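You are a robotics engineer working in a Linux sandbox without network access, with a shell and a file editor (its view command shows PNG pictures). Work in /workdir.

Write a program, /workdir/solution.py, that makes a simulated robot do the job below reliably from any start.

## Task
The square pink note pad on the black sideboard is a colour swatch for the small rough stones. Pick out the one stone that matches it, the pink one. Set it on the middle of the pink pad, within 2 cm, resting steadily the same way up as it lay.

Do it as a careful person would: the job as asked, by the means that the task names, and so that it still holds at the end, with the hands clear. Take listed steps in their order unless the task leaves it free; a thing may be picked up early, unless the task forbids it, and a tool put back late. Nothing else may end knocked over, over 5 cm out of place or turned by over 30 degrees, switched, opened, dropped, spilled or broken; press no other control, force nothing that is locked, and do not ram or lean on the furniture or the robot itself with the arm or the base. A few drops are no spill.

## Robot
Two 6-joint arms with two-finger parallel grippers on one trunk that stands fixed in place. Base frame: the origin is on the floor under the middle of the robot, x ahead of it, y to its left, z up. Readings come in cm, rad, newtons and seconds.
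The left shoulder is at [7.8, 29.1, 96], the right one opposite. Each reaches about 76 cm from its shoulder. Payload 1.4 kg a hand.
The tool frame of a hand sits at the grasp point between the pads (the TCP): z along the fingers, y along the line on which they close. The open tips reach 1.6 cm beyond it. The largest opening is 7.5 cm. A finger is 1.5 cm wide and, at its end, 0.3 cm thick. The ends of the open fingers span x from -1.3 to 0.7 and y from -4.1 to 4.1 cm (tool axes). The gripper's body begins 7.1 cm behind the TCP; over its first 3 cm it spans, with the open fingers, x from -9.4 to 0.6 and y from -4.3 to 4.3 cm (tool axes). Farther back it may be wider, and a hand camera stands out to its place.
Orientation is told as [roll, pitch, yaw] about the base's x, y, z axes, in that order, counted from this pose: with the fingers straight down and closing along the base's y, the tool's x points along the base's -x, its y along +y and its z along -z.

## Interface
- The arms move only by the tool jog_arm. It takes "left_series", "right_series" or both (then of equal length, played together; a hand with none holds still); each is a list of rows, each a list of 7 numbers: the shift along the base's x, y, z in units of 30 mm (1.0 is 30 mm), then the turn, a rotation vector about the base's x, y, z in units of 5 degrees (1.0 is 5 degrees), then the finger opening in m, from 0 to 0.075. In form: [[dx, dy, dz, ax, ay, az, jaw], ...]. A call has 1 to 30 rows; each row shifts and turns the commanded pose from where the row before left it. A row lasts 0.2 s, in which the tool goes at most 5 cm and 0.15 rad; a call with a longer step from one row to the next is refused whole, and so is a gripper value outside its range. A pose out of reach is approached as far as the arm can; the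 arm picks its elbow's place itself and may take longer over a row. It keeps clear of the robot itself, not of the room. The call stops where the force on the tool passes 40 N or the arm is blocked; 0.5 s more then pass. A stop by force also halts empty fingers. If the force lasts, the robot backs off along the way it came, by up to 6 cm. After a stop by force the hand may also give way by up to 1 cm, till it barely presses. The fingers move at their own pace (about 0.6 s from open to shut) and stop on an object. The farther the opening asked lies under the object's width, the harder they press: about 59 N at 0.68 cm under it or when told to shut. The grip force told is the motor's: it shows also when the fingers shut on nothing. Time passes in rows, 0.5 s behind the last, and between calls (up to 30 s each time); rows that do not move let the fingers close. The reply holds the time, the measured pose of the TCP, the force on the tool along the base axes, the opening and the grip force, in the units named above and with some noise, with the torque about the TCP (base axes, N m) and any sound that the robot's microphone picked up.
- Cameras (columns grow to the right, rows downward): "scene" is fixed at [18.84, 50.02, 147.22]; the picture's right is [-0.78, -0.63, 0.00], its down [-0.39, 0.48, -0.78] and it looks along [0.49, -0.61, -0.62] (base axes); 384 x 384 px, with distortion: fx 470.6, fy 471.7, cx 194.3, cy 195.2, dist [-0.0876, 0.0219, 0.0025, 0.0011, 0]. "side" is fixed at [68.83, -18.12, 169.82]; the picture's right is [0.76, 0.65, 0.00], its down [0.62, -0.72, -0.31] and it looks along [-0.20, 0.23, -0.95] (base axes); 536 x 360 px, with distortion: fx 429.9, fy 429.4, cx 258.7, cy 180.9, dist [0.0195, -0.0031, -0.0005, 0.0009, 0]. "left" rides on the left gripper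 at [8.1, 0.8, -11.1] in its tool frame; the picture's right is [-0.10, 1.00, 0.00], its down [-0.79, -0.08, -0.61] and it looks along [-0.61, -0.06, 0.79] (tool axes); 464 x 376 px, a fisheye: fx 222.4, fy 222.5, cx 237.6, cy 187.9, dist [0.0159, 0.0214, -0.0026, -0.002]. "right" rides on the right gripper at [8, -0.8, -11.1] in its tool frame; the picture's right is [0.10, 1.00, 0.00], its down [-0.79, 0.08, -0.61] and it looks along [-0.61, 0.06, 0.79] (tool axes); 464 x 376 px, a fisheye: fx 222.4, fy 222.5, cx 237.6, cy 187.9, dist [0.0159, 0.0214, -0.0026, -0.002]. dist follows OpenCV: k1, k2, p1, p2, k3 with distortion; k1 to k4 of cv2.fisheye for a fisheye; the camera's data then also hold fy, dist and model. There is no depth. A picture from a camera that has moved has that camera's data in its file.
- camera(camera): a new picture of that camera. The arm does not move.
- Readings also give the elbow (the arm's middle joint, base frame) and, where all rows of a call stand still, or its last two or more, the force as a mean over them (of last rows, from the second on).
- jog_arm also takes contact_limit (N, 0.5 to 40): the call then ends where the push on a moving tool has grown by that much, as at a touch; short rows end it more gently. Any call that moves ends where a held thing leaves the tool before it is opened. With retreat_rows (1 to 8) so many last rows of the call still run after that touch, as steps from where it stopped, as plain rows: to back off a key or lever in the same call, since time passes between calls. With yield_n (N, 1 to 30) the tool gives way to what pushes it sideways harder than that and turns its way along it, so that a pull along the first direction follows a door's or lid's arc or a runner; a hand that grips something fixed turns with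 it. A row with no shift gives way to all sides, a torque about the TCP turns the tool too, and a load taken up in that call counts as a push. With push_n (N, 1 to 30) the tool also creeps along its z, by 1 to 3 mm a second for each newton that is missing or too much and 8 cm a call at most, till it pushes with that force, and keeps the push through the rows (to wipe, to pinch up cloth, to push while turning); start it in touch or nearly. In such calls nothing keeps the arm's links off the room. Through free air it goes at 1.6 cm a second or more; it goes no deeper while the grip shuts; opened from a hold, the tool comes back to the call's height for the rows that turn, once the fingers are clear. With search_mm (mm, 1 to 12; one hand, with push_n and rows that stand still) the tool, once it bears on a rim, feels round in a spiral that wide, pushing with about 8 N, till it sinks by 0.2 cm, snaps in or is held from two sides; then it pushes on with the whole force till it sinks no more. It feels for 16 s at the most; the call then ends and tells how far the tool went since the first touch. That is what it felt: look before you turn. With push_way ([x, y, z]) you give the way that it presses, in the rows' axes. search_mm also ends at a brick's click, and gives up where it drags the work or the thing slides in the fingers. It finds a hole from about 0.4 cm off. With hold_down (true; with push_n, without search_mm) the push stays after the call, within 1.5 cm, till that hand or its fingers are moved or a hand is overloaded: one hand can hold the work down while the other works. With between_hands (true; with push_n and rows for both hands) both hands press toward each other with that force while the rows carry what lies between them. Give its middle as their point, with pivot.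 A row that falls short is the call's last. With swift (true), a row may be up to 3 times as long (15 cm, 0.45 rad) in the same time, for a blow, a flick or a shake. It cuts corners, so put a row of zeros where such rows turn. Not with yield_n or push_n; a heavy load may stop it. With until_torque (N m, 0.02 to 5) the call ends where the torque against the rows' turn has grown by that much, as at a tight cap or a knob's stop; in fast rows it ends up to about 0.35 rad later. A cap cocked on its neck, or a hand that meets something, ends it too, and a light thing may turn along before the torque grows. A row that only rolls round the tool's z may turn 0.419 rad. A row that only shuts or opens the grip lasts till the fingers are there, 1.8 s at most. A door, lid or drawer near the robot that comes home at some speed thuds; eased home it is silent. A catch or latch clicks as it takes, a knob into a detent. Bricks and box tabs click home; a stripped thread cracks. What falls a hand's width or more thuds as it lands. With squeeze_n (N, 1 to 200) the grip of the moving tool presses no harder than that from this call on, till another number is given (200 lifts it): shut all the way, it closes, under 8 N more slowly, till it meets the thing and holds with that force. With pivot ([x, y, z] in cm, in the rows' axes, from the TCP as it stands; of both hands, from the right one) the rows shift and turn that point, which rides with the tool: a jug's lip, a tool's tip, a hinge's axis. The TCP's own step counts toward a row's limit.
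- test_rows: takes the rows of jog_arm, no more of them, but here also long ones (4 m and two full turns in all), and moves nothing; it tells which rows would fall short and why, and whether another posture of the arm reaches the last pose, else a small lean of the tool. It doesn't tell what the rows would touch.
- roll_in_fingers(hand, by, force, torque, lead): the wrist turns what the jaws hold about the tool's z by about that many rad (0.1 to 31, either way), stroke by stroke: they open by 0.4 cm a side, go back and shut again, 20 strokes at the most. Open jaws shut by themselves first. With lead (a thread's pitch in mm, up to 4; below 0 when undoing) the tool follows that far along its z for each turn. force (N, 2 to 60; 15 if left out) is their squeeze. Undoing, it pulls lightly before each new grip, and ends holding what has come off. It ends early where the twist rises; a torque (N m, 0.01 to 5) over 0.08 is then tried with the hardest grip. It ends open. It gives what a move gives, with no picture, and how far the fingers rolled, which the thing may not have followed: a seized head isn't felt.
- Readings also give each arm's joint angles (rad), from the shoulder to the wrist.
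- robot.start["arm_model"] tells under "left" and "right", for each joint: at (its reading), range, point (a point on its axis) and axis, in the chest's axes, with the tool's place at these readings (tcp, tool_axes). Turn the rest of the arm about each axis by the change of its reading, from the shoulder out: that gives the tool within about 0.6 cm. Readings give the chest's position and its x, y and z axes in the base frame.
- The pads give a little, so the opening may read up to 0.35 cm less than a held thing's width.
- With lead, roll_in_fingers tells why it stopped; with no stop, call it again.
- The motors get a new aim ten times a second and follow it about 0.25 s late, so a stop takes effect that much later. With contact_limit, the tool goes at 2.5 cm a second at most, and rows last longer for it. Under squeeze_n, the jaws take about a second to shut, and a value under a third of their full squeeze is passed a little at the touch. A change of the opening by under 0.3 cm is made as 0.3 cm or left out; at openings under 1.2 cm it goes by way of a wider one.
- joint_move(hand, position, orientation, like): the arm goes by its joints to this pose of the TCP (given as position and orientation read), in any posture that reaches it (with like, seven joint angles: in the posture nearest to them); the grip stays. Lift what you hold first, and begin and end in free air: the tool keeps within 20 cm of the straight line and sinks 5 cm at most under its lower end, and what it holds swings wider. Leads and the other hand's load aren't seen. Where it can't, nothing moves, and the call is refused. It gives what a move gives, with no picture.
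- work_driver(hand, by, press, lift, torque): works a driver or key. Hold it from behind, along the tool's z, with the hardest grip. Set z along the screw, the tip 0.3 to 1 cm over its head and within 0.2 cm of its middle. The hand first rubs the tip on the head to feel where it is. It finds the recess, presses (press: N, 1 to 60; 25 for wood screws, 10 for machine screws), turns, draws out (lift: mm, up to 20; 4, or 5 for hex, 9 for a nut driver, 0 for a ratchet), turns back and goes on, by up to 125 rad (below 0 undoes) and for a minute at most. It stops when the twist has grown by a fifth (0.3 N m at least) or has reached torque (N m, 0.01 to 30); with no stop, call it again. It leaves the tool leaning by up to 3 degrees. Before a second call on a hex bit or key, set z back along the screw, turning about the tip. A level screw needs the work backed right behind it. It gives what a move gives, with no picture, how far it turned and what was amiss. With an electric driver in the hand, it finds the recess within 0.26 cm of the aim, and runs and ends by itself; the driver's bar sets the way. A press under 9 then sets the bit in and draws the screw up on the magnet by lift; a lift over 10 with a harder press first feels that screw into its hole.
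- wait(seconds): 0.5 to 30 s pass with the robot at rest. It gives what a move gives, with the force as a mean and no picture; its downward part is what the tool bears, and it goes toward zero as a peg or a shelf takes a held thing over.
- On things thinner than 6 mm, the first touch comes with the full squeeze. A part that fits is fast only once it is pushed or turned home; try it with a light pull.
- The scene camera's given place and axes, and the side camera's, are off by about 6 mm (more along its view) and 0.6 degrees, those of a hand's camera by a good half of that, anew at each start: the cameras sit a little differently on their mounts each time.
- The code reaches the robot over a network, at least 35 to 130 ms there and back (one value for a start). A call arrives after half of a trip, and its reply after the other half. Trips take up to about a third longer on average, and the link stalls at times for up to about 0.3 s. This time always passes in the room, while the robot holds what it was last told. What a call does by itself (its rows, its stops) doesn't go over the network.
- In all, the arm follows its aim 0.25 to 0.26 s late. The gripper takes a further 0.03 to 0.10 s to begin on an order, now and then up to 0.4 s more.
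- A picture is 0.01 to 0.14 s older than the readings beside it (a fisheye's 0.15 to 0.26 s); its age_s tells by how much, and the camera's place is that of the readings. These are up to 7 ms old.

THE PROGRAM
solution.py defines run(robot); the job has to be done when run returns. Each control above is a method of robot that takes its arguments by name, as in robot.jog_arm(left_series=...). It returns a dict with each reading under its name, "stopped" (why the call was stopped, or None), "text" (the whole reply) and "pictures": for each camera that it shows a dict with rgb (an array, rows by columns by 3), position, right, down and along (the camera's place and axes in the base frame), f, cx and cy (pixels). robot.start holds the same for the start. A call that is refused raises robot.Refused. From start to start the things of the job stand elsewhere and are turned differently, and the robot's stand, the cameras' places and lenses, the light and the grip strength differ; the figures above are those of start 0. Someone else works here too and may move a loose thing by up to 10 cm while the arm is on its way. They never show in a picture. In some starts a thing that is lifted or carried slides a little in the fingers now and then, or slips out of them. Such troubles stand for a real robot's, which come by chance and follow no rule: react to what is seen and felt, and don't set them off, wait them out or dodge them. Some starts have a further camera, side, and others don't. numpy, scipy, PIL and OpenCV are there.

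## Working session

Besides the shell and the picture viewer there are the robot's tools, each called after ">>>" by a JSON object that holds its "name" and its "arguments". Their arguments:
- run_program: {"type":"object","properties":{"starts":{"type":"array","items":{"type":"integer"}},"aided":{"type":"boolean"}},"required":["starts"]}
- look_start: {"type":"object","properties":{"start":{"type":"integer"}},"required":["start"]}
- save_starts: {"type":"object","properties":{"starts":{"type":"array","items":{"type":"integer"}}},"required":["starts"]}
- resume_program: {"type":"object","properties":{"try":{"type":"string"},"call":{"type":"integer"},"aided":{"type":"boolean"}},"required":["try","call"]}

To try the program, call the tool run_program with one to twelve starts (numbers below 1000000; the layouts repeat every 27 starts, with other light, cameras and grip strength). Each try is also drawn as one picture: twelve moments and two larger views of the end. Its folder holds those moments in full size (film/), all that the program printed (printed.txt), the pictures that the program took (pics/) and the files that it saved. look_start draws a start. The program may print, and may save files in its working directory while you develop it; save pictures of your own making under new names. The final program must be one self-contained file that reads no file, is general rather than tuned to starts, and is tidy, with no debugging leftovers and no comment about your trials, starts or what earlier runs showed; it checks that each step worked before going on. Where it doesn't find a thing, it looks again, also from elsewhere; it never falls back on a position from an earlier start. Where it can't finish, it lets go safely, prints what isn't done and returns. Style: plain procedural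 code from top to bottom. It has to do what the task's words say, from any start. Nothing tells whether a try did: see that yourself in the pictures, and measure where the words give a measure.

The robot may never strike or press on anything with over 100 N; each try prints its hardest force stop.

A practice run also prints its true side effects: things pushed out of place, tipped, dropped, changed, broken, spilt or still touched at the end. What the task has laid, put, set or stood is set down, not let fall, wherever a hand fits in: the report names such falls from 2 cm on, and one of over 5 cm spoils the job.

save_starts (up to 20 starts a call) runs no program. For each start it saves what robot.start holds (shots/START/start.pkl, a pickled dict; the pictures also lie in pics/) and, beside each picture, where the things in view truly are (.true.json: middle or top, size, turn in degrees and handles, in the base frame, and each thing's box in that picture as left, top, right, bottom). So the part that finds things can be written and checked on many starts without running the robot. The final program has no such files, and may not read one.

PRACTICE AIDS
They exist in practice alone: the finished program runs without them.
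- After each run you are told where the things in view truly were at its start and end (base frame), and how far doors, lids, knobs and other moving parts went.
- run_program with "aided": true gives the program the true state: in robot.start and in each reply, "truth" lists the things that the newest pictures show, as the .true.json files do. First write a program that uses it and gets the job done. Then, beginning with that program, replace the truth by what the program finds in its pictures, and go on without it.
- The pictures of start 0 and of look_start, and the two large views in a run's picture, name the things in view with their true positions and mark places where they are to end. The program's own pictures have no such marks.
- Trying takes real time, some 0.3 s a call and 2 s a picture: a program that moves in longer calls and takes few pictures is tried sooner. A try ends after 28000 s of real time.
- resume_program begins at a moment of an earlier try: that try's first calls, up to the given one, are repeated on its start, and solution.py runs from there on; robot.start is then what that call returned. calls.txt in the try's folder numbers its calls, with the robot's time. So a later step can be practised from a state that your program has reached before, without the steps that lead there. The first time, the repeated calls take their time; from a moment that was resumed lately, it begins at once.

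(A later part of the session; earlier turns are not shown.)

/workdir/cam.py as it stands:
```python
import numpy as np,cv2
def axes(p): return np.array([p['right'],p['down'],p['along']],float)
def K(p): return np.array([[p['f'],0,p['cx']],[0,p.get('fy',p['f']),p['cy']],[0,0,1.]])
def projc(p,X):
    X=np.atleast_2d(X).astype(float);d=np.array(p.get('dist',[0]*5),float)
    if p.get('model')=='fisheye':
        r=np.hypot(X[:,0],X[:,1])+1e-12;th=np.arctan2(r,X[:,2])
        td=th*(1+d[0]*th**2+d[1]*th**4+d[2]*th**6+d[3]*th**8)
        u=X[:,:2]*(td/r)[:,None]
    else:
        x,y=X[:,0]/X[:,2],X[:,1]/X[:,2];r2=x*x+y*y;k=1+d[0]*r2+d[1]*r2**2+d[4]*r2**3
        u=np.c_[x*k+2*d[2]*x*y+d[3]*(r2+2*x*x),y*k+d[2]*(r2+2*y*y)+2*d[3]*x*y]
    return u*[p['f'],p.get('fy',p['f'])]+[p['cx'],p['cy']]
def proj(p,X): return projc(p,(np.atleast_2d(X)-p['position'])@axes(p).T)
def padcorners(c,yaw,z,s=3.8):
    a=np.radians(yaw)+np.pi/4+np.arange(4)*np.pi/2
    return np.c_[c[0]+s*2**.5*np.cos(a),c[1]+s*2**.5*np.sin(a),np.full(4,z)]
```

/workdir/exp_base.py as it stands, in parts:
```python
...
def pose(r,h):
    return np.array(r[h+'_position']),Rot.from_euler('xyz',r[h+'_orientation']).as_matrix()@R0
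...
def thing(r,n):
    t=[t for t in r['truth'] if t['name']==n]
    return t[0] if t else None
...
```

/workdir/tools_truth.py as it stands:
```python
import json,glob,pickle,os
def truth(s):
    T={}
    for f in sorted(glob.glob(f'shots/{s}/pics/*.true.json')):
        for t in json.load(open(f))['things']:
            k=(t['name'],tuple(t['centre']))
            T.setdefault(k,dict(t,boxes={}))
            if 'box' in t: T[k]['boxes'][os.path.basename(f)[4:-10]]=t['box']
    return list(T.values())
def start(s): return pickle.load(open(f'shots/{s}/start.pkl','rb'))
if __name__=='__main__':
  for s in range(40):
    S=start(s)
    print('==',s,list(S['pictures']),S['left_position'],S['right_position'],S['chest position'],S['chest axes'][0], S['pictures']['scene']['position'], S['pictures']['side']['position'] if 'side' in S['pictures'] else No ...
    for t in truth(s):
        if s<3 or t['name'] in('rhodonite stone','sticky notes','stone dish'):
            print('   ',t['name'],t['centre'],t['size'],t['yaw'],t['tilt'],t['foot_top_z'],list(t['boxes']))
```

View /workdir/v/a.png

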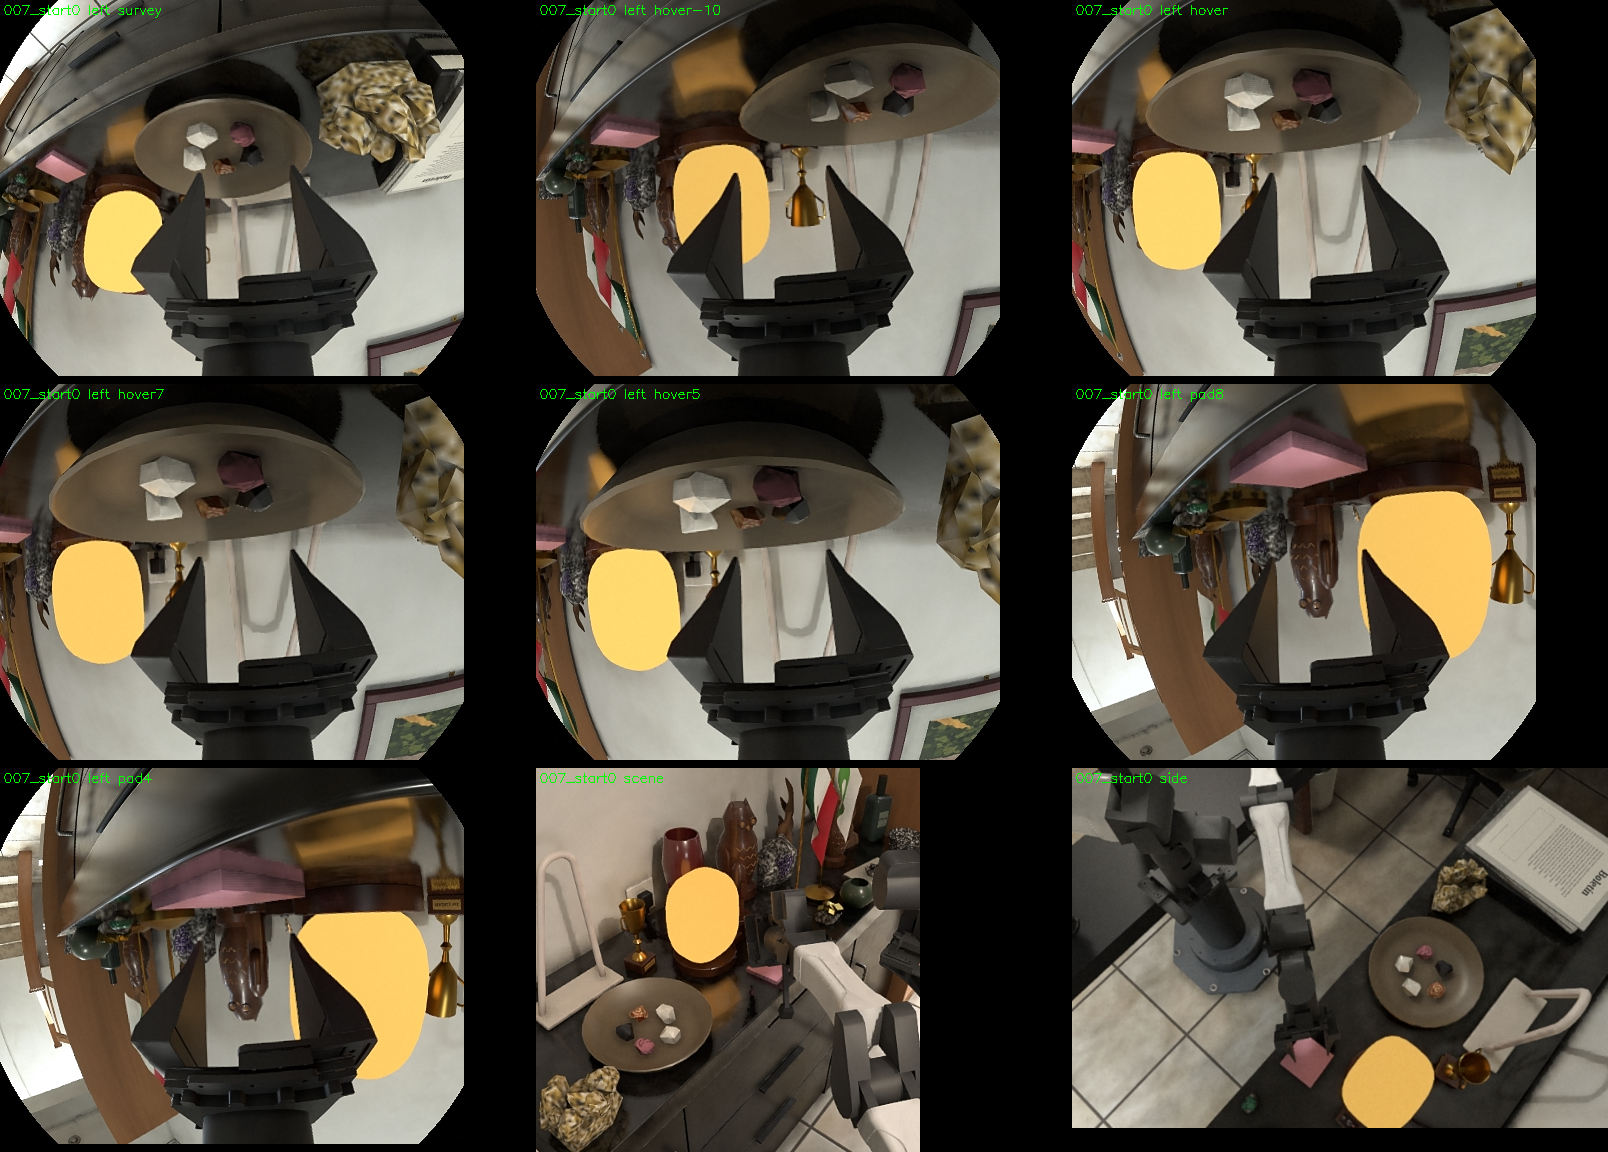

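```bash
cd /workdir && cat > ba.py <<'E'
import sys,pickle,cv2,numpy as np
from scipy.spatial.transform import Rotation as Rot
from scipy.optimize import least_squares
from scipy.sparse import lil_matrix
from scipy import ndimage as ndi
from cam import *
from exp_base import pose,thing
def pink(rgb,s=1.0):
    im=cv2.GaussianBlur(rgb.astype(np.float32),(0,0),s)
    L=np.log(im+8);m=L[...,0]+L[...,2]-2*L[...,1];w=L[...,0]-L[...,2]
    ok=(im.max(2)<245)&(im.min(2)>25)
    return m-np.median(m[ok]),w-np.median(w[ok]),im
def rays(p,uv):
    uv=np.atleast_2d(uv).astype(float)
    u=(uv-[p['cx'],p['cy']])/[p['f'],p['fy']];td=np.hypot(*u.T)+1e-12;d=p['dist'];th=td.copy()
    for _ in range(12): th=td/(1+d[0]*th**2+d[1]*th**4+d[2]*th**6+d[3]*th**8)
    return np.c_[u*(np.sin(th)/td)[:,None],np.cos(th)]
def blob(p,X,rad=45,thr=.28):
    m,w,im=pink(p['rgb']);lab,n=ndi.label((m>thr)&(w<.8*m+.15)&(im[...,0]>30))
    u=proj(p,X)[0];best=None
    for k in range(1,n+1):
        yy,xx=np.nonzero(lab==k)
        if len(xx)<40: continue
        c=np.array([xx.mean(),yy.mean()])
        if np.linalg.norm(c-u)<rad and (best is None or len(xx)>best[1]): best=(c,len(xx),lab==k)
    return best
def solve(pics,st,verbose=True):
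    stack=np.array([cv2.cvtColor(p['rgb'],cv2.COLOR_RGB2GRAY) for p in pics])
    H,W=stack[0].shape;mask=np.zeros((H,W),np.uint8)
    cv2.circle(mask,(int(pics[0]['cx']),int(pics[0]['cy'])),228,255,-1)
    cv2.fillPoly(mask,[np.array([[190,150],[310,150],[400,260],[360,376],[140,376],[110,260]])],0)
    sift=cv2.SIFT_create(contrastThreshold=.015)
    F=[]
    for g in stack:
        g=cv2.resize((255*(g/255.)**.7).astype(np.uint8),None,fx=1,fy=1)
        k,d=sift.detectAndCompute(g,mask);F.append((np.array([a.pt for a in k])-.25,d))
    Rs=[axes(p).T for p in pics];Cs=[np.array(p['position']) for p in pics]
    B=[rays(p,f[0]) for p,f in zip(pics,F)]
    par={}
    def find(a):
        while par.setdefault(a,a)!=a: a=par[a]
        return a
    bf=cv2.BFMatcher()
    for i in range(len(pics)):
        for j in range(i+1,len(pics)):
            ms=[a for a,b in bf.knnMatch(F[i][1],F[j][1],k=2) if a.distance<.75*b.distance]
            if len(ms)<15: continue
            a=np.array([m.queryIdx for m in ms]);b=np.array([m.trainIdx for m in ms])
            t=Cs[j]-Cs[i];t/=np.linalg.norm(t)
            def res(x):
                ra=B[i][a]@Rs[i].T;rb=B[j][b]@(Rot.from_rotvec(x[:3]).as_matrix()@Rs[j]).T
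                n=np.cross(t+x[3:],ra);n/=np.linalg.norm(n,axis=1)[:,None]
                return np.r_[(n*rb).sum(1)*222,x[:3]/.03,x[3:]/.1]
            x=np.zeros(6)
            for sc in(5,1): x=least_squares(res,x,loss='cauchy',f_scale=sc).x
            ok=np.abs(res(x)[:len(a)])<1.2
            if ok.sum()<12: continue
            for u,v in zip(a[ok],b[ok]): par[find((i,u))]=find((j,v))
    tr={}
    for k in list(par): tr.setdefault(find(k),[]).append(k)
    tr=[t for t in tr.values() if len(t)>=3 and len({a for a,_ in t})==len(t)]
    obs=[];P0=[]
    for n,t in enumerate(tr):
        i,u=t[0];d0=Rs[i]@B[i][u]
        rho=np.linspace(0,.1,101)
        e=sum(np.linalg.norm(np.cross((lambda v:v/np.linalg.norm(v,axis=1)[:,None])(d0+rho[:,None]*(Cs[i]-Cs[j])),Rs[j]@B[j][v]),axis=1) for j,v in t)
        P0.append(np.r_[d0,rho[np.argmin(e)],Cs[i]])
        obs+=[(j,n,*B[j][v]) for j,v in t]
    P0=np.array(P0);obs=np.array(obs);ci=obs[:,0].astype(int);pi=obs[:,1].astype(int);bo=obs[:,2:]
    return dict(P0=P0,ci=ci,pi=pi,bo=bo,Rs=np.array(Rs),Cs=np.array(Cs))
def adjust(D,anch,sp=1.0,sr=.07):
    P0,ci,pi,bo,Rs,Cs=[D[k] for k in('P0','ci','pi','bo','Rs','Cs')]
    N=len(Rs);M=len(P0)
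    e1=np.cross(P0[:,:3],[.3,.1,1]);e1/=np.linalg.norm(e1,axis=1)[:,None];e2=np.cross(P0[:,:3],e1)
    ai=np.array([a[0] for a in anch]);aX=np.array([a[1] for a in anch]);ab=np.array([a[2] for a in anch]);aw=np.array([a[3] for a in anch])
    def tang(b):
        t1=np.cross(b,[0,1,0]);t1/=np.linalg.norm(t1,axis=1)[:,None];return t1,np.cross(b,t1)
    t1,t2=tang(bo);s1,s2=tang(ab)
    def res(x):
        c=x[:6*N].reshape(N,6);q=x[6*N:].reshape(M,3)
        R=Rot.from_rotvec(c[:,:3]).as_matrix()@Rs;C=Cs+c[:,3:]
        d=P0[:,:3]+q[:,:1]*e1+q[:,1:2]*e2;rho=P0[:,3]+q[:,2]
        v=d[pi]+rho[pi,None]*(P0[pi,4:]-C[ci]);v=np.einsum('nij,ni->nj',R[ci],v);v/=np.linalg.norm(v,axis=1)[:,None]
        w=np.einsum('nij,ni->nj',R[ai],aX-C[ai]);w/=np.linalg.norm(w,axis=1)[:,None]
        return np.r_[(v*t1).sum(1)*400,(v*t2).sum(1)*400,(w*s1).sum(1)*222*aw,(w*s2).sum(1)*222*aw,(c/np.r_[[sr]*3,[sp]*3]).ravel()]
    x=np.zeros(6*N+3*M);K=len(ci);A=len(ai)
    for it in range(40):
        r=res(x);J=np.zeros((len(r),len(x)))
        for k in range(6):
            dx=np.zeros_like(x);dx[k:6*N:6]=1e-6;dr=(res(x+dx)-r)/1e-6
            rows=np.arange(2*K+2*A);J[rows,6*np.r_[ci,ci,ai,ai]+k]=dr[rows]
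            J[2*K+2*A+np.arange(N)*6+k,np.arange(N)*6+k]=dr[2*K+2*A+np.arange(N)*6+k]
        for k in range(3):
            dx=np.zeros_like(x);dx[6*N+k::3]=1e-6;dr=(res(x+dx)-r)/1e-6
            J[np.arange(2*K),6*N+3*np.r_[pi,pi]+k]=dr[:2*K]
        sc=max(1.5,20*.7**it);w=np.ones(len(r));e=np.hypot(r[:K],r[K:2*K]);w[:2*K]=np.tile(1/(1+(e/sc)**2),2)
        import scipy.sparse as S,scipy.sparse.linalg as SL
        Js=S.csr_matrix(J*np.sqrt(w)[:,None]);Hs=Js.T@Js
        x-=SL.spsolve((Hs+S.diags(Hs.diagonal()*1e-5+1e-3)).tocsc(),Js.T@(r*np.sqrt(w)))
    r=res(x);c=x[:6*N].reshape(N,6)
    return c,np.median(np.hypot(r[:K],r[K:2*K]))/400*222,np.hypot(r[2*K:2*K+A],r[2*K+A:2*K+2*A])/aw
def padfit(p,pad):
    # pose that lays the true pad's outline on the bright pink patch; gives the bearings of its top corners
    top=padcorners(pad['centre'],pad['yaw'],83);bot=top-[0,0,1]
    m,w,im=pink(p['rgb'],.7);b=blob(p,top.mean(0),60,.25)
    if b is None: return None
    v=im[...,0];mask=b[2]&(v>.6*np.percentile(v[b[2]],80))
    cs,_=cv2.findContours(cv2.resize(cv2.GaussianBlur(mask.astype(np.float32),(0,0),.7),None,fx=4,fy=4).__gt__(.5).astype(np.uint8),cv2.RETR_EXTERNAL,cv2.CHAIN_APPROX_NONE)
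    c=(max(cs,key=len)[::4,0]-1.5)/4
    X=(np.vstack([top,bot])-p['position'])@axes(p).T;X0=X.mean(0)
    def pts(x): return (X-X0)@Rot.from_rotvec(x[:3]).as_matrix().T+X0+x[3:]
    def res(x):
        h=cv2.convexHull(projc(p,pts(x)).astype(np.float32))
        return np.r_[[cv2.pointPolygonTest(h,tuple(map(float,q)),True) for q in c],x[:3]/.05]
    d=rays(p,b[0])[0];x=np.r_[0,0,0,d*np.linalg.norm(X0)-X0]
    r=least_squares(res,x,loss='soft_l1',diff_step=None,jac=lambda x:np.array([(res(x+e)-res(x-e))/2/e.sum() for e in np.diag([.003]*3+[.02]*3)]).T)
    Y=pts(r.x)[:4]
    return top,Y/np.linalg.norm(Y,axis=1)[:,None],np.abs(r.fun).mean()
if __name__=='__main__':
  np.set_printoptions(precision=2,suppress=True,linewidth=200)
  out={}
  for d in sys.argv[1:]:
    L=pickle.load(open(f'runs/{d}/log.pkl','rb'))
    E=[e for e in L if e[0]=='pic' and e[1]=='left'];pics=[e[2]['pictures']['left'] for e in E]
    st=np.array(thing(E[0][2],'rhodonite stone')['centre']);pad=thing(E[0][2],'sticky notes')
    D=solve(pics,st);anch=[]
    for i,p in enumerate(pics):
        if E[i][3].startswith('pad'): continue
        b=blob(p,st)
        if b is not None: anch.append((i,st,rays(p,b[0])[0],1))
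        if E[i][3].startswith('survey'):
            f=padfit(p,pad)
            if f is not None and f[2]<1: anch+=[(i,X,v,1.5) for X,v in zip(f[0],f[1])]
    c,med,ae=adjust(D,anch)
    print(d,'tracks',len(D['P0']),'med',round(med,2),'anch',len(ae),ae.mean().round(2))
    for i,e in enumerate(E):
        tp,TR=pose(e[4],'left');a=np.arctan2(tp[1]-30,tp[0]-6);Z=Rot.from_euler('z',-a).as_matrix()
        dt=c[i,3:]+(Rot.from_rotvec(c[i,:3]).as_matrix()-np.eye(3))@(tp-D['Cs'][i])
        print('  %-10s'%e[3],(D['ci']==i).sum(),'rot',np.degrees(Z@c[i,:3]),'cam',Z@c[i,3:],'tcp',Z@dt)
    pickle.dump((c,D),open(f'runs/{d}/ba.pkl','wb'))
E
time python3 ba.py 007_start0 007_start1 007_start3 007_start5 007_start16 007_start17
```

```text
007_start0 tracks 153 med 0.22 anch 18 1.33
  survey     20 rot [-0.34  2.73 -0.12] cam [ 0.33  0.01 -0.78] tcp [ 0.06 -0.04 -1.37]
  survey-10  30 rot [-0.08  2.72  0.18] cam [-0.13  0.3  -0.66] tcp [-0.4   0.33 -1.24]
  survey-20  11 rot [0.18 2.75 0.25] cam [-0.45  0.57 -0.67] tcp [-0.72  0.64 -1.27]
  hover-16   26 rot [-0.14  2.14 -0.22] cam [-0.27  0.16 -1.63] tcp [-0.27  0.11 -2.14]
  hover-10   27 rot [-0.88  3.33 -0.31] cam [-0.07  0.04 -0.98] tcp [-0.08 -0.03 -1.76]
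  hover      96 rot [-1.42  4.04 -0.47] cam [ 0.21 -0.22 -0.85] tcp [ 0.19 -0.34 -1.79]
  hover7     102 rot [-1.43  4.09 -0.5 ] cam [ 0.16 -0.35 -0.8 ] tcp [ 0.14 -0.47 -1.76]
  hover5     83 rot [-1.49  4.09 -0.48] cam [ 0.12 -0.36 -0.79] tcp [ 0.11 -0.48 -1.74]
  up         107 rot [-1.38  4.12 -0.45] cam [ 0.15 -0.33 -0.9 ] tcp [ 0.1  -0.45 -1.86]
  up-3       56 rot [-1.46  4.16 -0.22] cam [ 0.11  0.01 -0.82] tcp [ 0.07 -0.06 -1.79]
  pad8       8 rot [-0.03  2.47 -0.09] cam [-1.11  0.78 -1.69] tcp [-1.01  0.76 -2.27]
  pad4       2 rot [-1.34  4.49 -0.72] cam [ 0.09 -0.42 -0.34] tcp [ 0.24 -0.54 -1.38]
007_start1 tracks 220 med 0.23 anch 22 1.33
  survey     36 rot [-0.33  4.15 -2.35] cam [ 0.8   1.09 -0.63] tcp [ 0.32  0.55 -1.52]
  survey-10  36 rot [ 0.07  4.11 -2.17] cam [ 0.26  1.51 -0.43] tcp [-0.21  1.05 -1.32]
  survey-20  28 rot [ 0.47  4.03 -2.4 ] cam [-0.31  1.69 -0.36] tcp [-0.78  1.23 -1.23]
  hover-16   53 rot [ 1.18  4.37 -2.33] cam [-0.12  1.19 -0.85] tcp [-0.2   0.64 -1.92]
  hover-10   40 rot [ 1.2   4.03 -2.27] cam [ 0.05  0.97 -0.87] tcp [-0.02  0.44 -1.85]
  hover      119 rot [ 1.14  3.53 -2.16] cam [ 0.26  0.63 -0.79] tcp [ 0.2   0.12 -1.66]
  hover7     119 rot [ 1.23  3.44 -2.13] cam [ 0.22  0.66 -0.68] tcp [ 0.19  0.15 -1.52]
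  hover5     99 rot [ 1.21  3.43 -2.12] cam [ 0.2   0.68 -0.63] tcp [ 0.16  0.17 -1.47]
  up         123 rot [ 1.16  3.55 -2.14] cam [ 0.2   0.66 -0.78] tcp [ 0.13  0.15 -1.65]
  up-3       85 rot [ 1.25  3.65 -1.99] cam [ 0.1   1.03 -0.77] tcp [ 0.04  0.56 -1.66]
  pad8       42 rot [ 1.58  4.41 -1.86] cam [-0.35  1.47 -1.16] tcp [-0.23  0.97 -2.23]
  pad4       24 rot [ 1.67  4.45 -1.83] cam [-0.36  1.48 -1.23] tcp [-0.23  0.99 -2.31]
007_start3 tracks 250 med 0.22 anch 22 1.66
  survey     40 rot [-0.13 -1.67 -1.36] cam [0.3  0.43 0.09] tcp [0.43 0.12 0.46]
  survey-10  40 rot [ 0.12 -1.57 -1.21] cam [0.19 0.54 0.04] tcp [0.31 0.28 0.38]
  survey-20  16 rot [ 0.33 -1.22 -1.12] cam [0.05 0.45 0.06] tcp [0.14 0.24 0.33]
  hover-16   73 rot [ 0.91 -1.4  -1.56] cam [-0.07  0.32  0.21] tcp [-0.12 -0.06  0.52]
  hover-10   53 rot [ 0.74 -1.35 -1.59] cam [0.11 0.33 0.35] tcp [ 0.07 -0.05  0.66]
  hover      136 rot [ 0.47 -1.48 -1.52] cam [0.09 0.32 0.46] tcp [ 0.06 -0.04  0.8 ]
  hover7     151 rot [ 0.43 -1.36 -1.5 ] cam [0.09 0.3  0.5 ] tcp [ 0.05 -0.06  0.82]
  hover5     127 rot [ 0.43 -1.34 -1.5 ] cam [0.13 0.32 0.5 ] tcp [ 0.08 -0.04  0.81]
  up         140 rot [ 0.36 -1.25 -1.48] cam [0.12 0.34 0.41] tcp [ 0.09 -0.01  0.7 ]
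  up-3       94 rot [ 0.48 -1.3  -1.26] cam [0.09 0.56 0.39] tcp [0.06 0.26 0.69]
  pad8       48 rot [ 1.38 -1.14 -1.26] cam [-0.36  0.48  0.18] tcp [-0.44  0.13  0.42]
  pad4       33 rot [ 1.52 -1.14 -1.29] cam [-0.35  0.55  0.1 ] tcp [-0.43  0.18  0.34]
007_start5 tracks 226 med 0.24 anch 22 1.88
  survey     30 rot [ 1.31 -1.31 -2.04] cam [-0.77  0.53 -0.66] tcp [-0.69  0.21 -0.4 ]
  survey-10  39 rot [ 1.83 -1.02 -1.9 ] cam [-1.03  0.65 -0.68] tcp [-0.97  0.39 -0.49]
  survey-20  22 rot [ 2.29 -0.73 -1.92] cam [-1.46  0.41 -0.83] tcp [-1.43  0.2  -0.71]
  hover-16   48 rot [ 2.88 -0.45 -2.01] cam [-0.76  0.37 -0.93] tcp [-0.8  -0.13 -0.88]
  hover-10   56 rot [ 2.79 -1.07 -1.88] cam [-0.95  0.33 -0.99] tcp [-0.99 -0.13 -0.79]
  hover      130 rot [ 2.24 -1.12 -1.97] cam [-0.89  0.53 -0.45] tcp [-0.93  0.05 -0.23]
  hover7     111 rot [ 2.31 -1.17 -1.92] cam [-0.93  0.55 -0.36] tcp [-0.98  0.06 -0.12]
  hover5     97 rot [ 2.27 -0.98 -1.94] cam [-0.88  0.57 -0.27] tcp [-0.93  0.09 -0.08]
  up         124 rot [ 2.27 -1.05 -1.95] cam [-0.93  0.5  -0.41] tcp [-0.97  0.03 -0.21]
  up-3       86 rot [ 2.37 -0.91 -1.74] cam [-0.99  0.73 -0.43] tcp [-1.03  0.31 -0.25]
  pad8       58 rot [ 3.32 -0.63 -1.51] cam [-0.87  0.69 -1.03] tcp [-0.93  0.18 -0.94]
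  pad4       41 rot [ 3.44 -0.71 -1.41] cam [-0.94  0.64 -1.03] tcp [-0.99  0.15 -0.92]
007_start16 tracks 155 med 0.22 anch 22 1.59
  survey     25 rot [-1.04  3.69 -1.29] cam [ 0.89  1.41 -1.11] tcp [ 0.48  1.03 -1.88]
  survey-10  28 rot [-0.66  3.55 -0.84] cam [ 0.19  1.98 -0.82] tcp [-0.19  1.73 -1.57]
  survey-20  11 rot [-0.06  3.5  -0.6 ] cam [-0.64  2.04 -0.58] tcp [-1.02  1.91 -1.33]
  hover-16   25 rot [ 0.    3.4  -1.18] cam [-0.22  1.55 -1.28] tcp [-0.24  1.27 -2.09]
  hover-10   33 rot [-0.29  3.32 -1.18] cam [ 0.07  1.25 -1.27] tcp [ 0.04  0.97 -2.06]
  hover      84 rot [-0.5   3.11 -1.08] cam [ 0.34  0.76 -1.23] tcp [ 0.32  0.51 -1.96]
  hover7     102 rot [-0.56  3.24 -1.06] cam [ 0.33  0.72 -1.09] tcp [ 0.3   0.46 -1.85]
  hover5     74 rot [-0.59  3.4  -1.17] cam [ 0.41  0.77 -1.02] tcp [ 0.39  0.5  -1.82]
  up         90 rot [-0.49  3.32 -1.08] cam [ 0.32  0.74 -1.16] tcp [ 0.27  0.48 -1.94]
  up-3       62 rot [-0.4   3.28 -0.76] cam [ 0.19  1.12 -1.19] tcp [ 0.16  0.94 -1.96]
  pad8       19 rot [-0.03  3.6  -0.82] cam [-0.65  1.85 -1.39] tcp [-0.53  1.66 -2.24]
  pad4       15 rot [-0.09  3.44 -0.88] cam [-0.57  1.83 -1.43] tcp [-0.47  1.63 -2.24]
007_start17 tracks 206 med 0.24 anch 22 1.9
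  survey     10 rot [ 4.27 -2.74 -3.65] cam [ 0.59  0.64 -1.4 ] tcp [ 0.76  0.21 -0.88]
  survey-10  10 rot [ 4.8  -2.7  -3.54] cam [ 0.2   0.5  -1.28] tcp [ 0.37  0.14 -0.77]
  survey-20  12 rot [ 5.33 -2.48 -3.3 ] cam [-0.06  0.09 -1.31] tcp [ 0.11 -0.16 -0.86]
  hover-16   45 rot [ 5.63 -2.3  -1.87] cam [ 0.37  0.19 -0.59] tcp [ 0.31 -0.31 -0.15]
  hover-10   29 rot [ 5.6  -2.71 -1.86] cam [ 0.67  0.13 -0.72] tcp [ 0.61 -0.36 -0.18]
  hover      113 rot [ 5.   -1.8  -1.61] cam [0.15 0.04 0.06] tcp [ 0.1  -0.37  0.39]
  hover7     127 rot [ 5.06 -1.88 -1.52] cam [0.21 0.   0.15] tcp [ 0.16 -0.41  0.5 ]
  hover5     110 rot [ 5.04 -1.79 -1.38] cam [0.22 0.02 0.16] tcp [ 0.17 -0.37  0.48]
  up         130 rot [ 5.06 -1.73 -1.65] cam [0.19 0.06 0.01] tcp [ 0.16 -0.35  0.33]
  up-3       86 rot [ 5.1  -1.8  -1.45] cam [ 0.25  0.08 -0.04] tcp [ 0.22 -0.28  0.29]
  pad8       30 rot [ 5.84 -1.96 -0.69] cam [ 0.14  0.31 -0.18] tcp [ 0.03 -0.14  0.16]
  pad4       27 rot [ 5.96 -1.98 -0.7 ] cam [ 0.07  0.23 -0.25] tcp [-0.04 -0.23  0.11]
real	0m17.887s
user	0m16.676s
sys	0m0.830s
```

```bash
cd /workdir && cat > core.py <<'E'
import cv2
import numpy as np
from scipy import ndimage
from scipy.optimize import least_squares
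from scipy.spatial.transform import Rotation

UP = np.array([0.0, 0.0, 1.0])
FINGERS_DOWN = np.diag([-1.0, 1.0, -1.0])
JOINT_DOUBT = np.radians([0.4, 0.4, 0.4, 2.5, 2.5, 2.5])
MOUNT_DOUBT = np.r_[np.radians([0.35] * 3), 0.35, 0.35, 0.6]
HANDS = ("left", "right")

def unit(v):
    return v / np.linalg.norm(v, axis=-1, keepdims=True)

def turn(vector):
    return cv2.Rodrigues(np.asarray(vector, float))[0]

def tool_axes(heading, tilt):
    return turn(UP * np.radians(heading)) @ turn([0, -np.radians(tilt), 0]) @ FINGERS_DOWN

def read_pose(reply, hand):
    axes = Rotation.from_euler("xyz", reply[hand + "_orientation"]).as_matrix() @ FINGERS_DOWN
    return np.array(reply[hand + "_position"], float), axes

def arm_shape(start, hand):
    model = start["arm_model"][hand]
    chest, chest_axes = np.array(start["chest position"]), np.array(start["chest axes"])
    points = chest + np.array(model["point"]) @ chest_axes
    ways = np.array(model["axis"]) @ chest_axes
    base, shoulder, _, elbow, wrist, _, roll = points
    cross = roll + ways[6] * (ways[6] @ (points[5] - roll))
    tcp = chest + np.array(model["tcp"]) @ chest_axes
    return dict(base=np.r_[base[:2], shoulder[2]], shoulder=np.linalg.norm((shoulder - base)[:2]),
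                upper=np.linalg.norm(elbow - shoulder), fore=np.linalg.norm(wrist - elbow),
                wrist=np.linalg.norm(cross - wrist),
                cross=np.array(model["tool_axes"]) @ chest_axes @ (cross - tcp))

def joint_lines(arm, position, axes):
    cross = position + axes @ arm["cross"]
    out = unit((cross - arm["base"]) * [1, 1, 0])
    side = np.array([-out[1], out[0], 0])
    link = unit(axes[:, 2] - side * (side @ axes[:, 2]))
    wrist = cross - arm["wrist"] * link
    shoulder = arm["base"] + arm["shoulder"] * out
    span = np.linalg.norm(wrist - shoulder)
    line = (wrist - shoulder) / span
    along = min((span ** 2 + arm["upper"] ** 2 - arm["fore"] ** 2) / (2 * span), arm["upper"])
    elbow = shoulder + along * line + np.sqrt(arm["upper"] ** 2 - along ** 2) * np.cross(line, side)
    points = np.array([arm["base"], shoulder, elbow, wrist, cross, cross])
    ways = np.array([UP, side, side, side, np.cross(side, link), axes[:, 2]])
    return points, ways, arm["upper"] + arm["fore"] - span

def bend(lines, offsets, position, axes):
    for point, way, angle in reversed(list(zip(lines[0], lines[1], offsets))):
        rotation = turn(way * angle)
        position, axes = point + rotation @ (position - point), rotation @ axes
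    return position, axes

def lens(picture):
    matrix = np.array([[picture["f"], 0, picture["cx"]], [0, picture.get("fy", picture["f"]), picture["cy"]], [0, 0, 1.0]])
    return matrix, np.array(picture.get("dist", np.zeros(5)), float)

def pixel_rays(picture, pixels):
    matrix, dist = lens(picture)
    pixels = np.asarray(pixels, float).reshape(-1, 2)
    if picture.get("model") != "fisheye":
        flat = cv2.undistortPoints(pixels[:, None], matrix, dist)[:, 0]
        return unit(np.c_[flat, np.ones(len(flat))])
    flat = (pixels - matrix[:2, 2]) / matrix.diagonal()[:2]
    angle = radius = np.linalg.norm(flat, axis=1) + 1e-9
    for _ in range(8):
        angle = radius / np.polyval(np.r_[dist[3::-1], 1], angle ** 2)
    return np.c_[flat * (np.sin(angle) / radius)[:, None], np.cos(angle)]
E
cat > est_test.py <<'E'
import pickle,sys
from core import *
import ba,cam
from tools_truth import start
from exp_base import thing
np.set_printoptions(precision=2,suppress=True,linewidth=200)
def fit(S,sights,z0,zs,P0):
    names=sorted({s['cam'] for s in sights})
    def unpack(x): return x[:6],{n:x[6+6*i:12+6*i] for i,n in enumerate(names)},x[-6:].reshape(2,3)
    def campose(s,dq,mt):
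        C,A=s['C'],s['A'];k=.55 if s['cam']=='left' else 1
        m=mt[s['cam']]*MOUNT_DOUBT*k;C=C+A@m[3:];A=A@turn(m[:3])
        if s['cam']=='left': C,A=bend(s['lines'],dq*JOINT_DOUBT,C,A)
        return C,A
    def res(x):
        dq,mt,P=unpack(x);r=[x[:-6]]
        for s in sights:
            C,A=campose(s,dq,mt);v=(P[s['k']]-C)@A;d=np.linalg.norm(v)
            r.append((v/d-s['ray'])*d/np.hypot(s['sig'],d*.002))
        r.append([(P[1,2]-z0)/zs,(P[0,2]-P[1,2]-1)/.4])
        return np.concatenate(r)
    r=least_squares(res,np.r_[np.zeros(6+6*len(names)),P0.ravel()])
    return r,unpack,res
def padray(p,C,A,pad):
    b=ba.blob(p,np.array(pad['centre']),60,.22)
    if b is None: return None
    v=p['rgb'][...,0];mask=b[2]&(v>.5*np.percentile(v[b[2]],80))
    cs,_=cv2.findContours(mask.astype(np.uint8),cv2.RETR_EXTERNAL,cv2.CHAIN_APPROX_NONE)
    c=max(cs,key=len)[:,0];d=pixel_rays(p,c)@A.T;X=C+d*((82.5-C[2])/d[:,2])[:,None]
    M=cv2.moments(cv2.convexHull(X[:,:2].astype(np.float32)));Q=np.array([M['m10']/M['m00'],M['m01']/M['m00'],82.5])
    return unit((Q-C)@A)
for d in sys.argv[1:]:
    L=pickle.load(open(f'runs/{d}/log.pkl','rb'));S=start(int(d.split('start')[1]));arm=arm_shape(S,'left')
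    E=[e for e in L if e[0]=='pic' and e[1]=='left']
    st=np.array(thing(E[0][2],'rhodonite stone')['centre']);pad=thing(E[0][2],'sticky notes')
    sights=[]
    for n,p,tag,rep in [(n,S['pictures'][n],n,None) for n in('scene','side')]+[('left',e[2]['pictures']['left'],e[3],e[4]) for e in E]:
        C=np.array(p['position']);A=cam.axes(p).T;s=dict(cam=n,C=C,A=A,tag=tag)
        if rep: s['pose']=read_pose(rep,'left');s['lines']=joint_lines(arm,*s['pose'])
        b=ba.blob(p,st) if not tag.startswith('pad') else None
        if b is not None: sights.append(dict(s,k=0,ray=pixel_rays(p,b[0])[0],sig=.15))
        if tag.startswith('s'):
            r=padray(p,C,A,pad)
            if r is not None: sights.append(dict(s,k=1,ray=r,sig=.3))
    print(d)
    for nm,tags,zs in [('all',None,.05),('all-noz',None,5),('few',('scene','survey','survey-10','hover','hover5'),.05),('few-noz',('scene','survey','survey-10','hover','hover5'),5),('few2',('scene','survey','hover-10','hover','hover5'),.05),('few2-noz',('scene','survey','hover-10','hover','hover5'),5),('nostep',('scene','survey','hover','hover5'),.05)]:
        ss=[s for s in sights if tags is None or s['tag'] in tags]
        r,unpack,res=fit(S,ss,82.5,zs,np.array([st,pad['centre']]))
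        rp=st,tool_axes(np.degrees(np.arctan2(st[1]-30,st[0]-6)),55);ln=joint_lines(arm,*rp)
        def g(x):
            dq,mt,P=unpack(x);p,A=bend(ln,dq*JOINT_DOUBT,*rp);return (P[0]-p)@turn(UP*np.arctan2(st[1]-30,st[0]-6))
        G=np.array([(g(r.x+e)-g(r.x))/1e-4 for e in np.eye(len(r.x))*1e-4]).T;Cv=G@np.linalg.inv(r.jac.T@r.jac)@G.T
        dq,mt,P=unpack(r.x)
        print('  %-9s'%nm,'chi2 %4.1f/%d'%(2*r.cost,2*len(ss)-4),'dq',np.degrees(dq*JOINT_DOUBT)[3:],'stone',P[0]-st,'pad',P[1]-pad['centre'],'rel',g(r.x),'sd',np.sqrt(Cv.diagonal()))
print(arm)
E
sed -i 's/if len(xx)<40: continue/if len(xx)<15: continue/' ba.py; python3 est_test.py 007_start0 007_start1 007_start3 007_start5 007_start16 007_start17
```

```text
007_start0
  all       chi2 39.4/30 dq [ 3.18 -0.86 -1.38] stone [-1.3   0.74  0.18] pad [-1.21  0.34  0.  ] rel [-0.25  0.51  1.59] sd [0.3  0.2  0.22]
  all-noz   chi2 38.8/30 dq [ 3.22 -0.86 -1.4 ] stone [-1.28  0.72  0.44] pad [-1.23  0.45  0.39] rel [-0.31  0.5   1.63] sd [0.31 0.2  0.22]
  few       chi2  6.7/12 dq [ 2.35 -0.86 -1.57] stone [-0.58  0.59  0.29] pad [ 0.26 -0.32  0.01] rel [0.22 0.47 1.45] sd [0.53 0.22 0.28]
  few-noz   chi2  5.2/12 dq [ 2.49 -0.83 -1.65] stone [-0.7   0.61  0.78] pad [0.02 0.24 0.77] rel [-0.    0.46  1.6 ] sd [0.56 0.22 0.31]
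  few2      chi2  5.7/10 dq [ 1.89 -0.59 -1.45] stone [-0.54  0.52  0.39] pad [ 0.37 -0.42  0.01] rel [0.18 0.47 1.54] sd [0.48 0.22 0.26]
  few2-noz  chi2  3.1/10 dq [ 1.81 -0.55 -1.36] stone [-0.5   0.53  0.98] pad [0.16 0.26 0.98] rel [0.04 0.46 1.68] sd [0.49 0.22 0.27]
  nostep    chi2  5.3/8 dq [ 1.86 -0.67 -1.12] stone [-0.57  0.61  0.43] pad [ 0.26 -0.24  0.01] rel [0.11 0.49 1.56] sd [0.57 0.23 0.32]
007_start1
  all       chi2 19.0/30 dq [3.52 0.26 0.86] stone [-1.07  0.03 -0.05] pad [-0.72 -0.44  0.01] rel [ 0.23 -0.22  1.41] sd [0.33 0.2  0.22]
  all-noz   chi2 16.4/30 dq [3.62 0.25 0.83] stone [-1.01  0.04  0.53] pad [-0.77 -0.21  0.85] rel [ 0.12 -0.22  1.49] sd [0.33 0.2  0.23]
  few       chi2  5.1/12 dq [2.31 0.07 0.87] stone [ 0.13 -0.26  0.07] pad [ 0.57 -1.41  0.  ] rel [ 1.05 -0.25  1.11] sd [0.62 0.23 0.3 ]
  few-noz   chi2  4.4/12 dq [2.37 0.08 0.8 ] stone [ 0.07 -0.24  0.41] pad [ 0.44 -1.09  0.53] rel [ 0.91 -0.25  1.2 ] sd [0.64 0.23 0.32]
  few2      chi2  6.8/10 dq [2.29 0.26 0.5 ] stone [-0.34 -0.15  0.26] pad [ 0.48 -1.15  0.01] rel [ 0.58 -0.2   1.37] sd [0.53 0.23 0.26]
  few2-noz  chi2  4.5/10 dq [2.07 0.31 0.61] stone [-0.2  -0.19  0.84] pad [ 0.38 -0.65  0.94] rel [ 0.53 -0.21  1.48] sd [0.53 0.23 0.27]
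  nostep    chi2  3.5/8 dq [ 1.95 -0.26  1.29] stone [ 0.34 -0.16  0.12] pad [ 0.58 -0.93  0.  ] rel [ 1.11 -0.2   1.06] sd [0.68 0.24 0.34]
007_start3
  all       chi2 10.4/30 dq [-1.23  0.38  0.65] stone [ 0.17  0.13 -0.15] pad [ 0.26  0.07 -0.  ] rel [-0.31  0.01 -0.73] sd [0.32 0.19 0.23]
  all-noz   chi2 10.0/30 dq [-1.31  0.38  0.66] stone [ 0.18  0.12 -0.36] pad [ 0.32 -0.05 -0.32] rel [-0.26  0.02 -0.77] sd [0.34 0.19 0.24]
  few       chi2  4.8/12 dq [-1.43  0.06  0.63] stone [ 0.39  0.19 -0.13] pad [ 0.36  0.32 -0.  ] rel [-0.17  0.09 -0.78] sd [0.6  0.23 0.33]
  few-noz   chi2  4.5/12 dq [-1.55  0.09  0.68] stone [ 0.5   0.13 -0.37] pad [ 0.52 -0.02 -0.38] rel [-0.02  0.08 -0.88] sd [0.65 0.23 0.37]
  few2      chi2  2.4/10 dq [-2.03  0.26  0.89] stone [ 0.63  0.1  -0.09] pad [ 0.51  0.49 -0.  ] rel [-0.04  0.1  -0.77] sd [0.53 0.23 0.28]
  few2-noz  chi2  2.4/10 dq [-2.03  0.26  0.88] stone [ 0.63  0.09 -0.16] pad [ 0.55  0.39 -0.12] rel [-0.02  0.09 -0.79] sd [0.54 0.23 0.3 ]
  nostep    chi2  1.9/8 dq [-1.96  0.19  1.27] stone [ 0.44  0.27 -0.01] pad [0.33 0.79 0.  ] rel [-0.24  0.16 -0.67] sd [0.65 0.25 0.37]
007_start5
  all       chi2 12.9/30 dq [1.02 0.23 1.1 ] stone [-0.71 -0.01 -0.23] pad [-0.51 -0.22  0.  ] rel [-0.23 -0.19  0.35] sd [0.3  0.2  0.22]
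  all-noz   chi2 12.8/30 dq [1.04 0.23 1.09] stone [-0.7  -0.03 -0.09] pad [-0.53 -0.21  0.2 ] rel [-0.26 -0.19  0.37] sd [0.31 0.2  0.23]
  few       chi2  3.8/12 dq [1.23 0.13 1.06] stone [-0.63  0.04 -0.24] pad [-0.45 -0.07  0.  ] rel [-0.16 -0.17  0.28] sd [0.51 0.22 0.3 ]
  few-noz   chi2  3.8/12 dq [1.23 0.13 1.06] stone [-0.63  0.04 -0.24] pad [-0.45 -0.07  0.  ] rel [-0.16 -0.17  0.28] sd [0.53 0.23 0.31]
  few2      chi2  3.9/10 dq [0.92 0.55 0.62] stone [-0.65 -0.18 -0.21] pad [-0.35 -0.21  0.  ] rel [-0.14 -0.24  0.37] sd [0.44 0.23 0.26]
  few2-noz  chi2  3.7/10 dq [0.84 0.62 0.63] stone [-0.62 -0.26 -0.02] pad [-0.35 -0.26  0.27] rel [-0.14 -0.25  0.39] sd [0.44 0.23 0.26]
  nostep    chi2  2.0/8 dq [0.64 0.2  1.59] stone [-0.55  0.05 -0.06] pad [-0.33  0.08  0.  ] rel [-0.23 -0.12  0.43] sd [0.53 0.24 0.33]
007_start16
  all       chi2 24.8/30 dq [ 3.38 -0.93 -0.73] stone [-0.82  0.4  -0.04] pad [-0.62  0.01  0.01] rel [ 0.36 -0.35  1.45] sd [0.29 0.19 0.22]
  all-noz   chi2 21.5/30 dq [ 3.47 -0.89 -0.78] stone [-0.78  0.31  0.56] pad [-0.67  0.08  0.86] rel [ 0.23 -0.38  1.55] sd [0.3  0.19 0.22]
  few       chi2  9.5/12 dq [ 3.16 -1.27 -0.3 ] stone [-0.4   0.38 -0.05] pad [-0.49  0.06  0.01] rel [ 0.71 -0.33  1.29] sd [0.48 0.22 0.28]
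  few-noz   chi2  7.3/12 dq [ 2.96 -0.99 -0.55] stone [-0.38  0.11  0.56] pad [-0.47 -0.09  0.87] rel [ 0.56 -0.4   1.45] sd [0.49 0.23 0.29]
  few2      chi2  6.9/10 dq [ 2.42 -1.03 -0.29] stone [-0.46  0.25  0.2 ] pad [-0.28  0.29  0.01] rel [ 0.51 -0.32  1.5 ] sd [0.43 0.22 0.25]
  few2-noz  chi2  2.1/10 dq [ 1.91 -0.49 -0.23] stone [-0.21 -0.19  1.07] pad [-0.19 -0.02  1.26] rel [ 0.47 -0.43  1.67] sd [0.43 0.23 0.26]
  nostep    chi2  5.5/8 dq [ 2.28 -1.38  0.34] stone [-0.18  0.39  0.22] pad [-0.21  0.42  0.01] rel [ 0.67 -0.28  1.39] sd [0.5  0.23 0.29]
007_start17
  all       chi2 15.8/30 dq [-0.8  -2.45  3.74] stone [-0.1   0.89 -0.29] pad [0.03 0.58 0.  ] rel [-0.46  0.22 -0.13] sd [0.29 0.2  0.22]
  all-noz   chi2 15.0/30 dq [-0.76 -2.49  3.71] stone [-0.06  0.91  0.04] pad [0.06 0.73 0.46] rel [-0.51  0.22 -0.09] sd [0.3  0.2  0.23]
  few       chi2  9.2/12 dq [-0.56 -2.72  3.97] stone [-0.01  1.18 -0.13] pad [0.15 0.71 0.  ] rel [-0.47  0.31 -0.16] sd [0.46 0.23 0.27]
  few-noz   chi2  8.7/12 dq [-0.64 -2.78  3.85] stone [0.04 1.23 0.21] pad [0.24 1.02 0.5 ] rel [-0.55  0.32 -0.08] sd [0.47 0.23 0.29]
  few2      chi2  9.2/10 dq [-0.48 -2.97  3.95] stone [-0.14  1.36 -0.04] pad [0.06 1.09 0.  ] rel [-0.65  0.37 -0.11] sd [0.42 0.23 0.25]
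  few2-noz  chi2  8.4/10 dq [-0.72 -3.05  3.97] stone [0.04 1.41 0.38] pad [0.25 1.46 0.59] rel [-0.66  0.39 -0.04] sd [0.42 0.23 0.26]
  nostep    chi2  7.4/8 dq [-0.35 -3.16  3.73] stone [ 0.15  1.26 -0.17] pad [0.22 0.9  0.  ] rel [-0.33  0.32 -0.34] sd [0.48 0.25 0.31]
{'base': array([ 6.01, 29.99, 96.01]), 'shoulder': np.float64(2.004819233939061), 'upper': np.float64(26.39847533909139), 'fore': np.float64(25.222080111001475), 'wrist': np.float64(7.401472818438683), 'cross': array([ -4.41,   0.01, -16.63])}
```

```bash
cd /workdir && cat > exp2_base.py <<'E'
import pickle
np.set_printoptions(precision=2,suppress=True,linewidth=200)
def pinkmap(rgb,s=1.0):
    im=cv2.GaussianBlur(rgb.astype(np.float32),(0,0),s)
    L=np.log(im+8);m=L[...,0]+L[...,2]-2*L[...,1];w=L[...,0]-L[...,2]
    ok=(im.max(2)<245)&(im.min(2)>25)
    return m-np.median(m[ok]),w-np.median(w[ok]),im
class X:
    def __init__(s,robot):
        s.robot=robot;s.log=[];s.r=robot.start;s.cmd={h:read_pose(s.r,h) for h in HANDS};s.jaw={h:.075 for h in HANDS}
        s.arm={h:arm_shape(s.r,h) for h in HANDS};s.dq={h:np.zeros(6) for h in HANDS};s.mt={h:np.zeros(6) for h in HANDS};s.sights={h:[] for h in HANDS};s.T={}
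        s.upd(s.r)
    def upd(s,r):
        for t in r.get('truth',[]): s.T[t['name']]=t
    def stone(s):
        t=s.T['rhodonite stone'];return np.array(t['centre']),t['yaw'],t['tilt']
    def true(s,h):
        p=read_pose(s.r,h);return bend(joint_lines(s.arm[h],*p),s.dq[h],*p)
    def polar(s,h,r,a,z): return np.r_[s.arm[h]['base'][:2]+r*np.array([np.cos(np.radians(a)),np.sin(np.radians(a))]),z]
    def topolar(s,h,p):
        d=np.array(p[:2])-s.arm[h]['base'][:2];return np.linalg.norm(d),np.degrees(np.arctan2(d[1],d[0]))
    def jog(s,h,d,w,step=2.,still=2,**k):
        jaw=s.jaw[h]
        n=int(min(28,max(1,np.ceil(np.linalg.norm(d)/step),np.ceil(np.linalg.norm(w)/.08))))
        rows=[list(d/n/3)+list(np.degrees(w)/n/5)+[jaw]]*n+[[0]*6+[jaw]]*still
        r=s.robot.jog_arm(**{h+'_series':rows},**k);s.r=r;s.upd(r)
        s.cmd[h]=(s.cmd[h][0]+d,turn(w)@s.cmd[h][1])
        short=[l for l in r['text'].split('\n') if 'reach' in l]
        if short or r['stopped']: s.cmd[h]=read_pose(r,h);print('STOP',r['stopped'],short)
        s.log.append(('go',h,*s.cmd[h],r))
    def go(s,h,p,R,**k):
        p,R=bend(joint_lines(s.arm[h],p,R),-s.dq[h],p,R)
        s.jog(h,p-s.cmd[h][0],Rotation.from_matrix(R@s.cmd[h][1].T).as_rotvec(),**k)
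    def fine(s,h,p,R,n=3,tol=.15,**k):
        for i in range(n):
            q,Q=s.true(h)
            if np.linalg.norm(p-q)<tol: break
            s.jog(h,p-q,Rotation.from_matrix(R@Q.T).as_rotvec(),**k)
    def grip(s,h,jaw,**k):
        s.jaw[h]=jaw;s.jog(h,np.zeros(3),np.zeros(3),still=6,**k)
    def pic(s,c,tag=''):
        r=s.robot.camera(camera=c);s.upd(r); s.log.append(('pic',c,r,tag,s.r)); return r['pictures'][c]
    def see(s,h,tag):
        p=s.pic(h,tag);st=s.stone()[0];C=np.array(p['position']);A=np.array([p['right'],p['down'],p['along']]).T
        m,w,im=pinkmap(p['rgb']);lab,n=ndimage.label((m>.28)&(w<.8*m+.15)&(im[...,0]>30));best=None
        for k in range(1,n+1):
            yy,xx=np.nonzero(lab==k)
            if len(xx)<150: continue
            ray=unit(pixel_rays(p,np.c_[xx,yy]).mean(0))
            if ray@unit((st-C)@A)>np.cos(.2) and (best is None or len(xx)>best[0]): best=(len(xx),ray)
        if best is None: print('unseen');return
        s.sights[h].append((C,A,joint_lines(s.arm[h],*read_pose(s.r,h)),best[1],st))
        def res(x):
            r=[x];m=x[6:]*MOUNT_DOUBT*.55
            for C,A,ln,ray,st in s.sights[h]:
                C,A=bend(ln,x[:6]*JOINT_DOUBT,C+A@m[3:],A@turn(m[:3]));v=(st-C)@A;d=np.linalg.norm(v)
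                r.append((v/d-ray)*d/.15)
            return np.concatenate(r)
        r=least_squares(res,np.zeros(12));s.dq[h]=r.x[:6]*JOINT_DOUBT
    def save(s): pickle.dump(s.log,open('log.pkl','wb'))
E
cat > e3.py <<'E'
def run(robot):
    x=X(robot);h='left'
    st=x.stone()[0];r,a=x.topolar(h,st);x.jaw[h]=.056
    x.go(h,x.polar(h,40,a,101),tool_axes(a,10))
    x.go(h,x.polar(h,r-9,a,95),tool_axes(a,30));x.see(h,'survey')
    x.go(h,x.polar(h,r-2,a-10,93),tool_axes(a-10,55));x.see(h,'hover-10')
    R=tool_axes(a,50)
    x.go(h,st+[0,0,8],R);x.see(h,'hover')
    x.fine(h,st+[0,0,5.5],R);x.see(h,'hover5')
    print('dq',np.degrees(x.dq[h]))
    for dz in(3.5,2,1,.5,0,-.5,-1):
        x.fine(h,st+[0,0,dz],R,n=1,step=.7)
        print(dz,x.true(h)[0]-st,'lag',(read_pose(x.r,h)[0]-x.cmd[h][0]),x.r.get(h+'_mean force'))
        if dz in(2,):x.pic(h,'down')
    x.pic(h,'down');x.pic('side');print('before',x.stone())
    x.grip(h,0,squeeze_n=15);x.pic(h,'shut');print('shut',x.stone(),x.r[h+'_gripper_width'],x.r[h+'_gripper_force'],x.true(h)[0]-st)
    x.fine(h,st+[0,0,6],R,step=1,tol=.5);x.pic(h,'held');print('lifted',x.stone(),x.r[h+'_gripper_width'],x.r[h+'_gripper_force'],x.true(h)[0]-x.stone()[0])
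    x.pic('scene')
    pad=np.array(x.T['sticky notes']['centre']);r2,a2=x.topolar(h,pad)
    R2=tool_axes(a2,62);P=pad+[0,0,1.5]
    x.go(h,P+[0,0,6],R2);x.pic(h,'overpad');x.pic('side');print('over',x.stone(),x.true(h)[0]-x.stone()[0])
    for dz in(3.5,2,1,.5,0,-.5):
        x.fine(h,P+[0,0,dz],R2,n=1,step=.7)
        print(dz,x.true(h)[0]-P,'lag',(read_pose(x.r,h)[0]-x.cmd[h][0]),x.r.get(h+'_mean force'),x.stone())
    x.pic(h,'set')
    x.grip(h,.05);x.pic(h,'open');print('open',x.stone())
    x.fine(h,P+[0,0,7],R2,step=1,tol=.5);x.pic(h,'after')
    x.go(h,x.polar(h,r2-12,a2,96),tool_axes(a2,35));x.pic(h,'after');x.pic('scene');print('end',x.stone())
    x.save()
E
cat core.py exp2_base.py e3.py > solution.py
```

```text
(no output)
```

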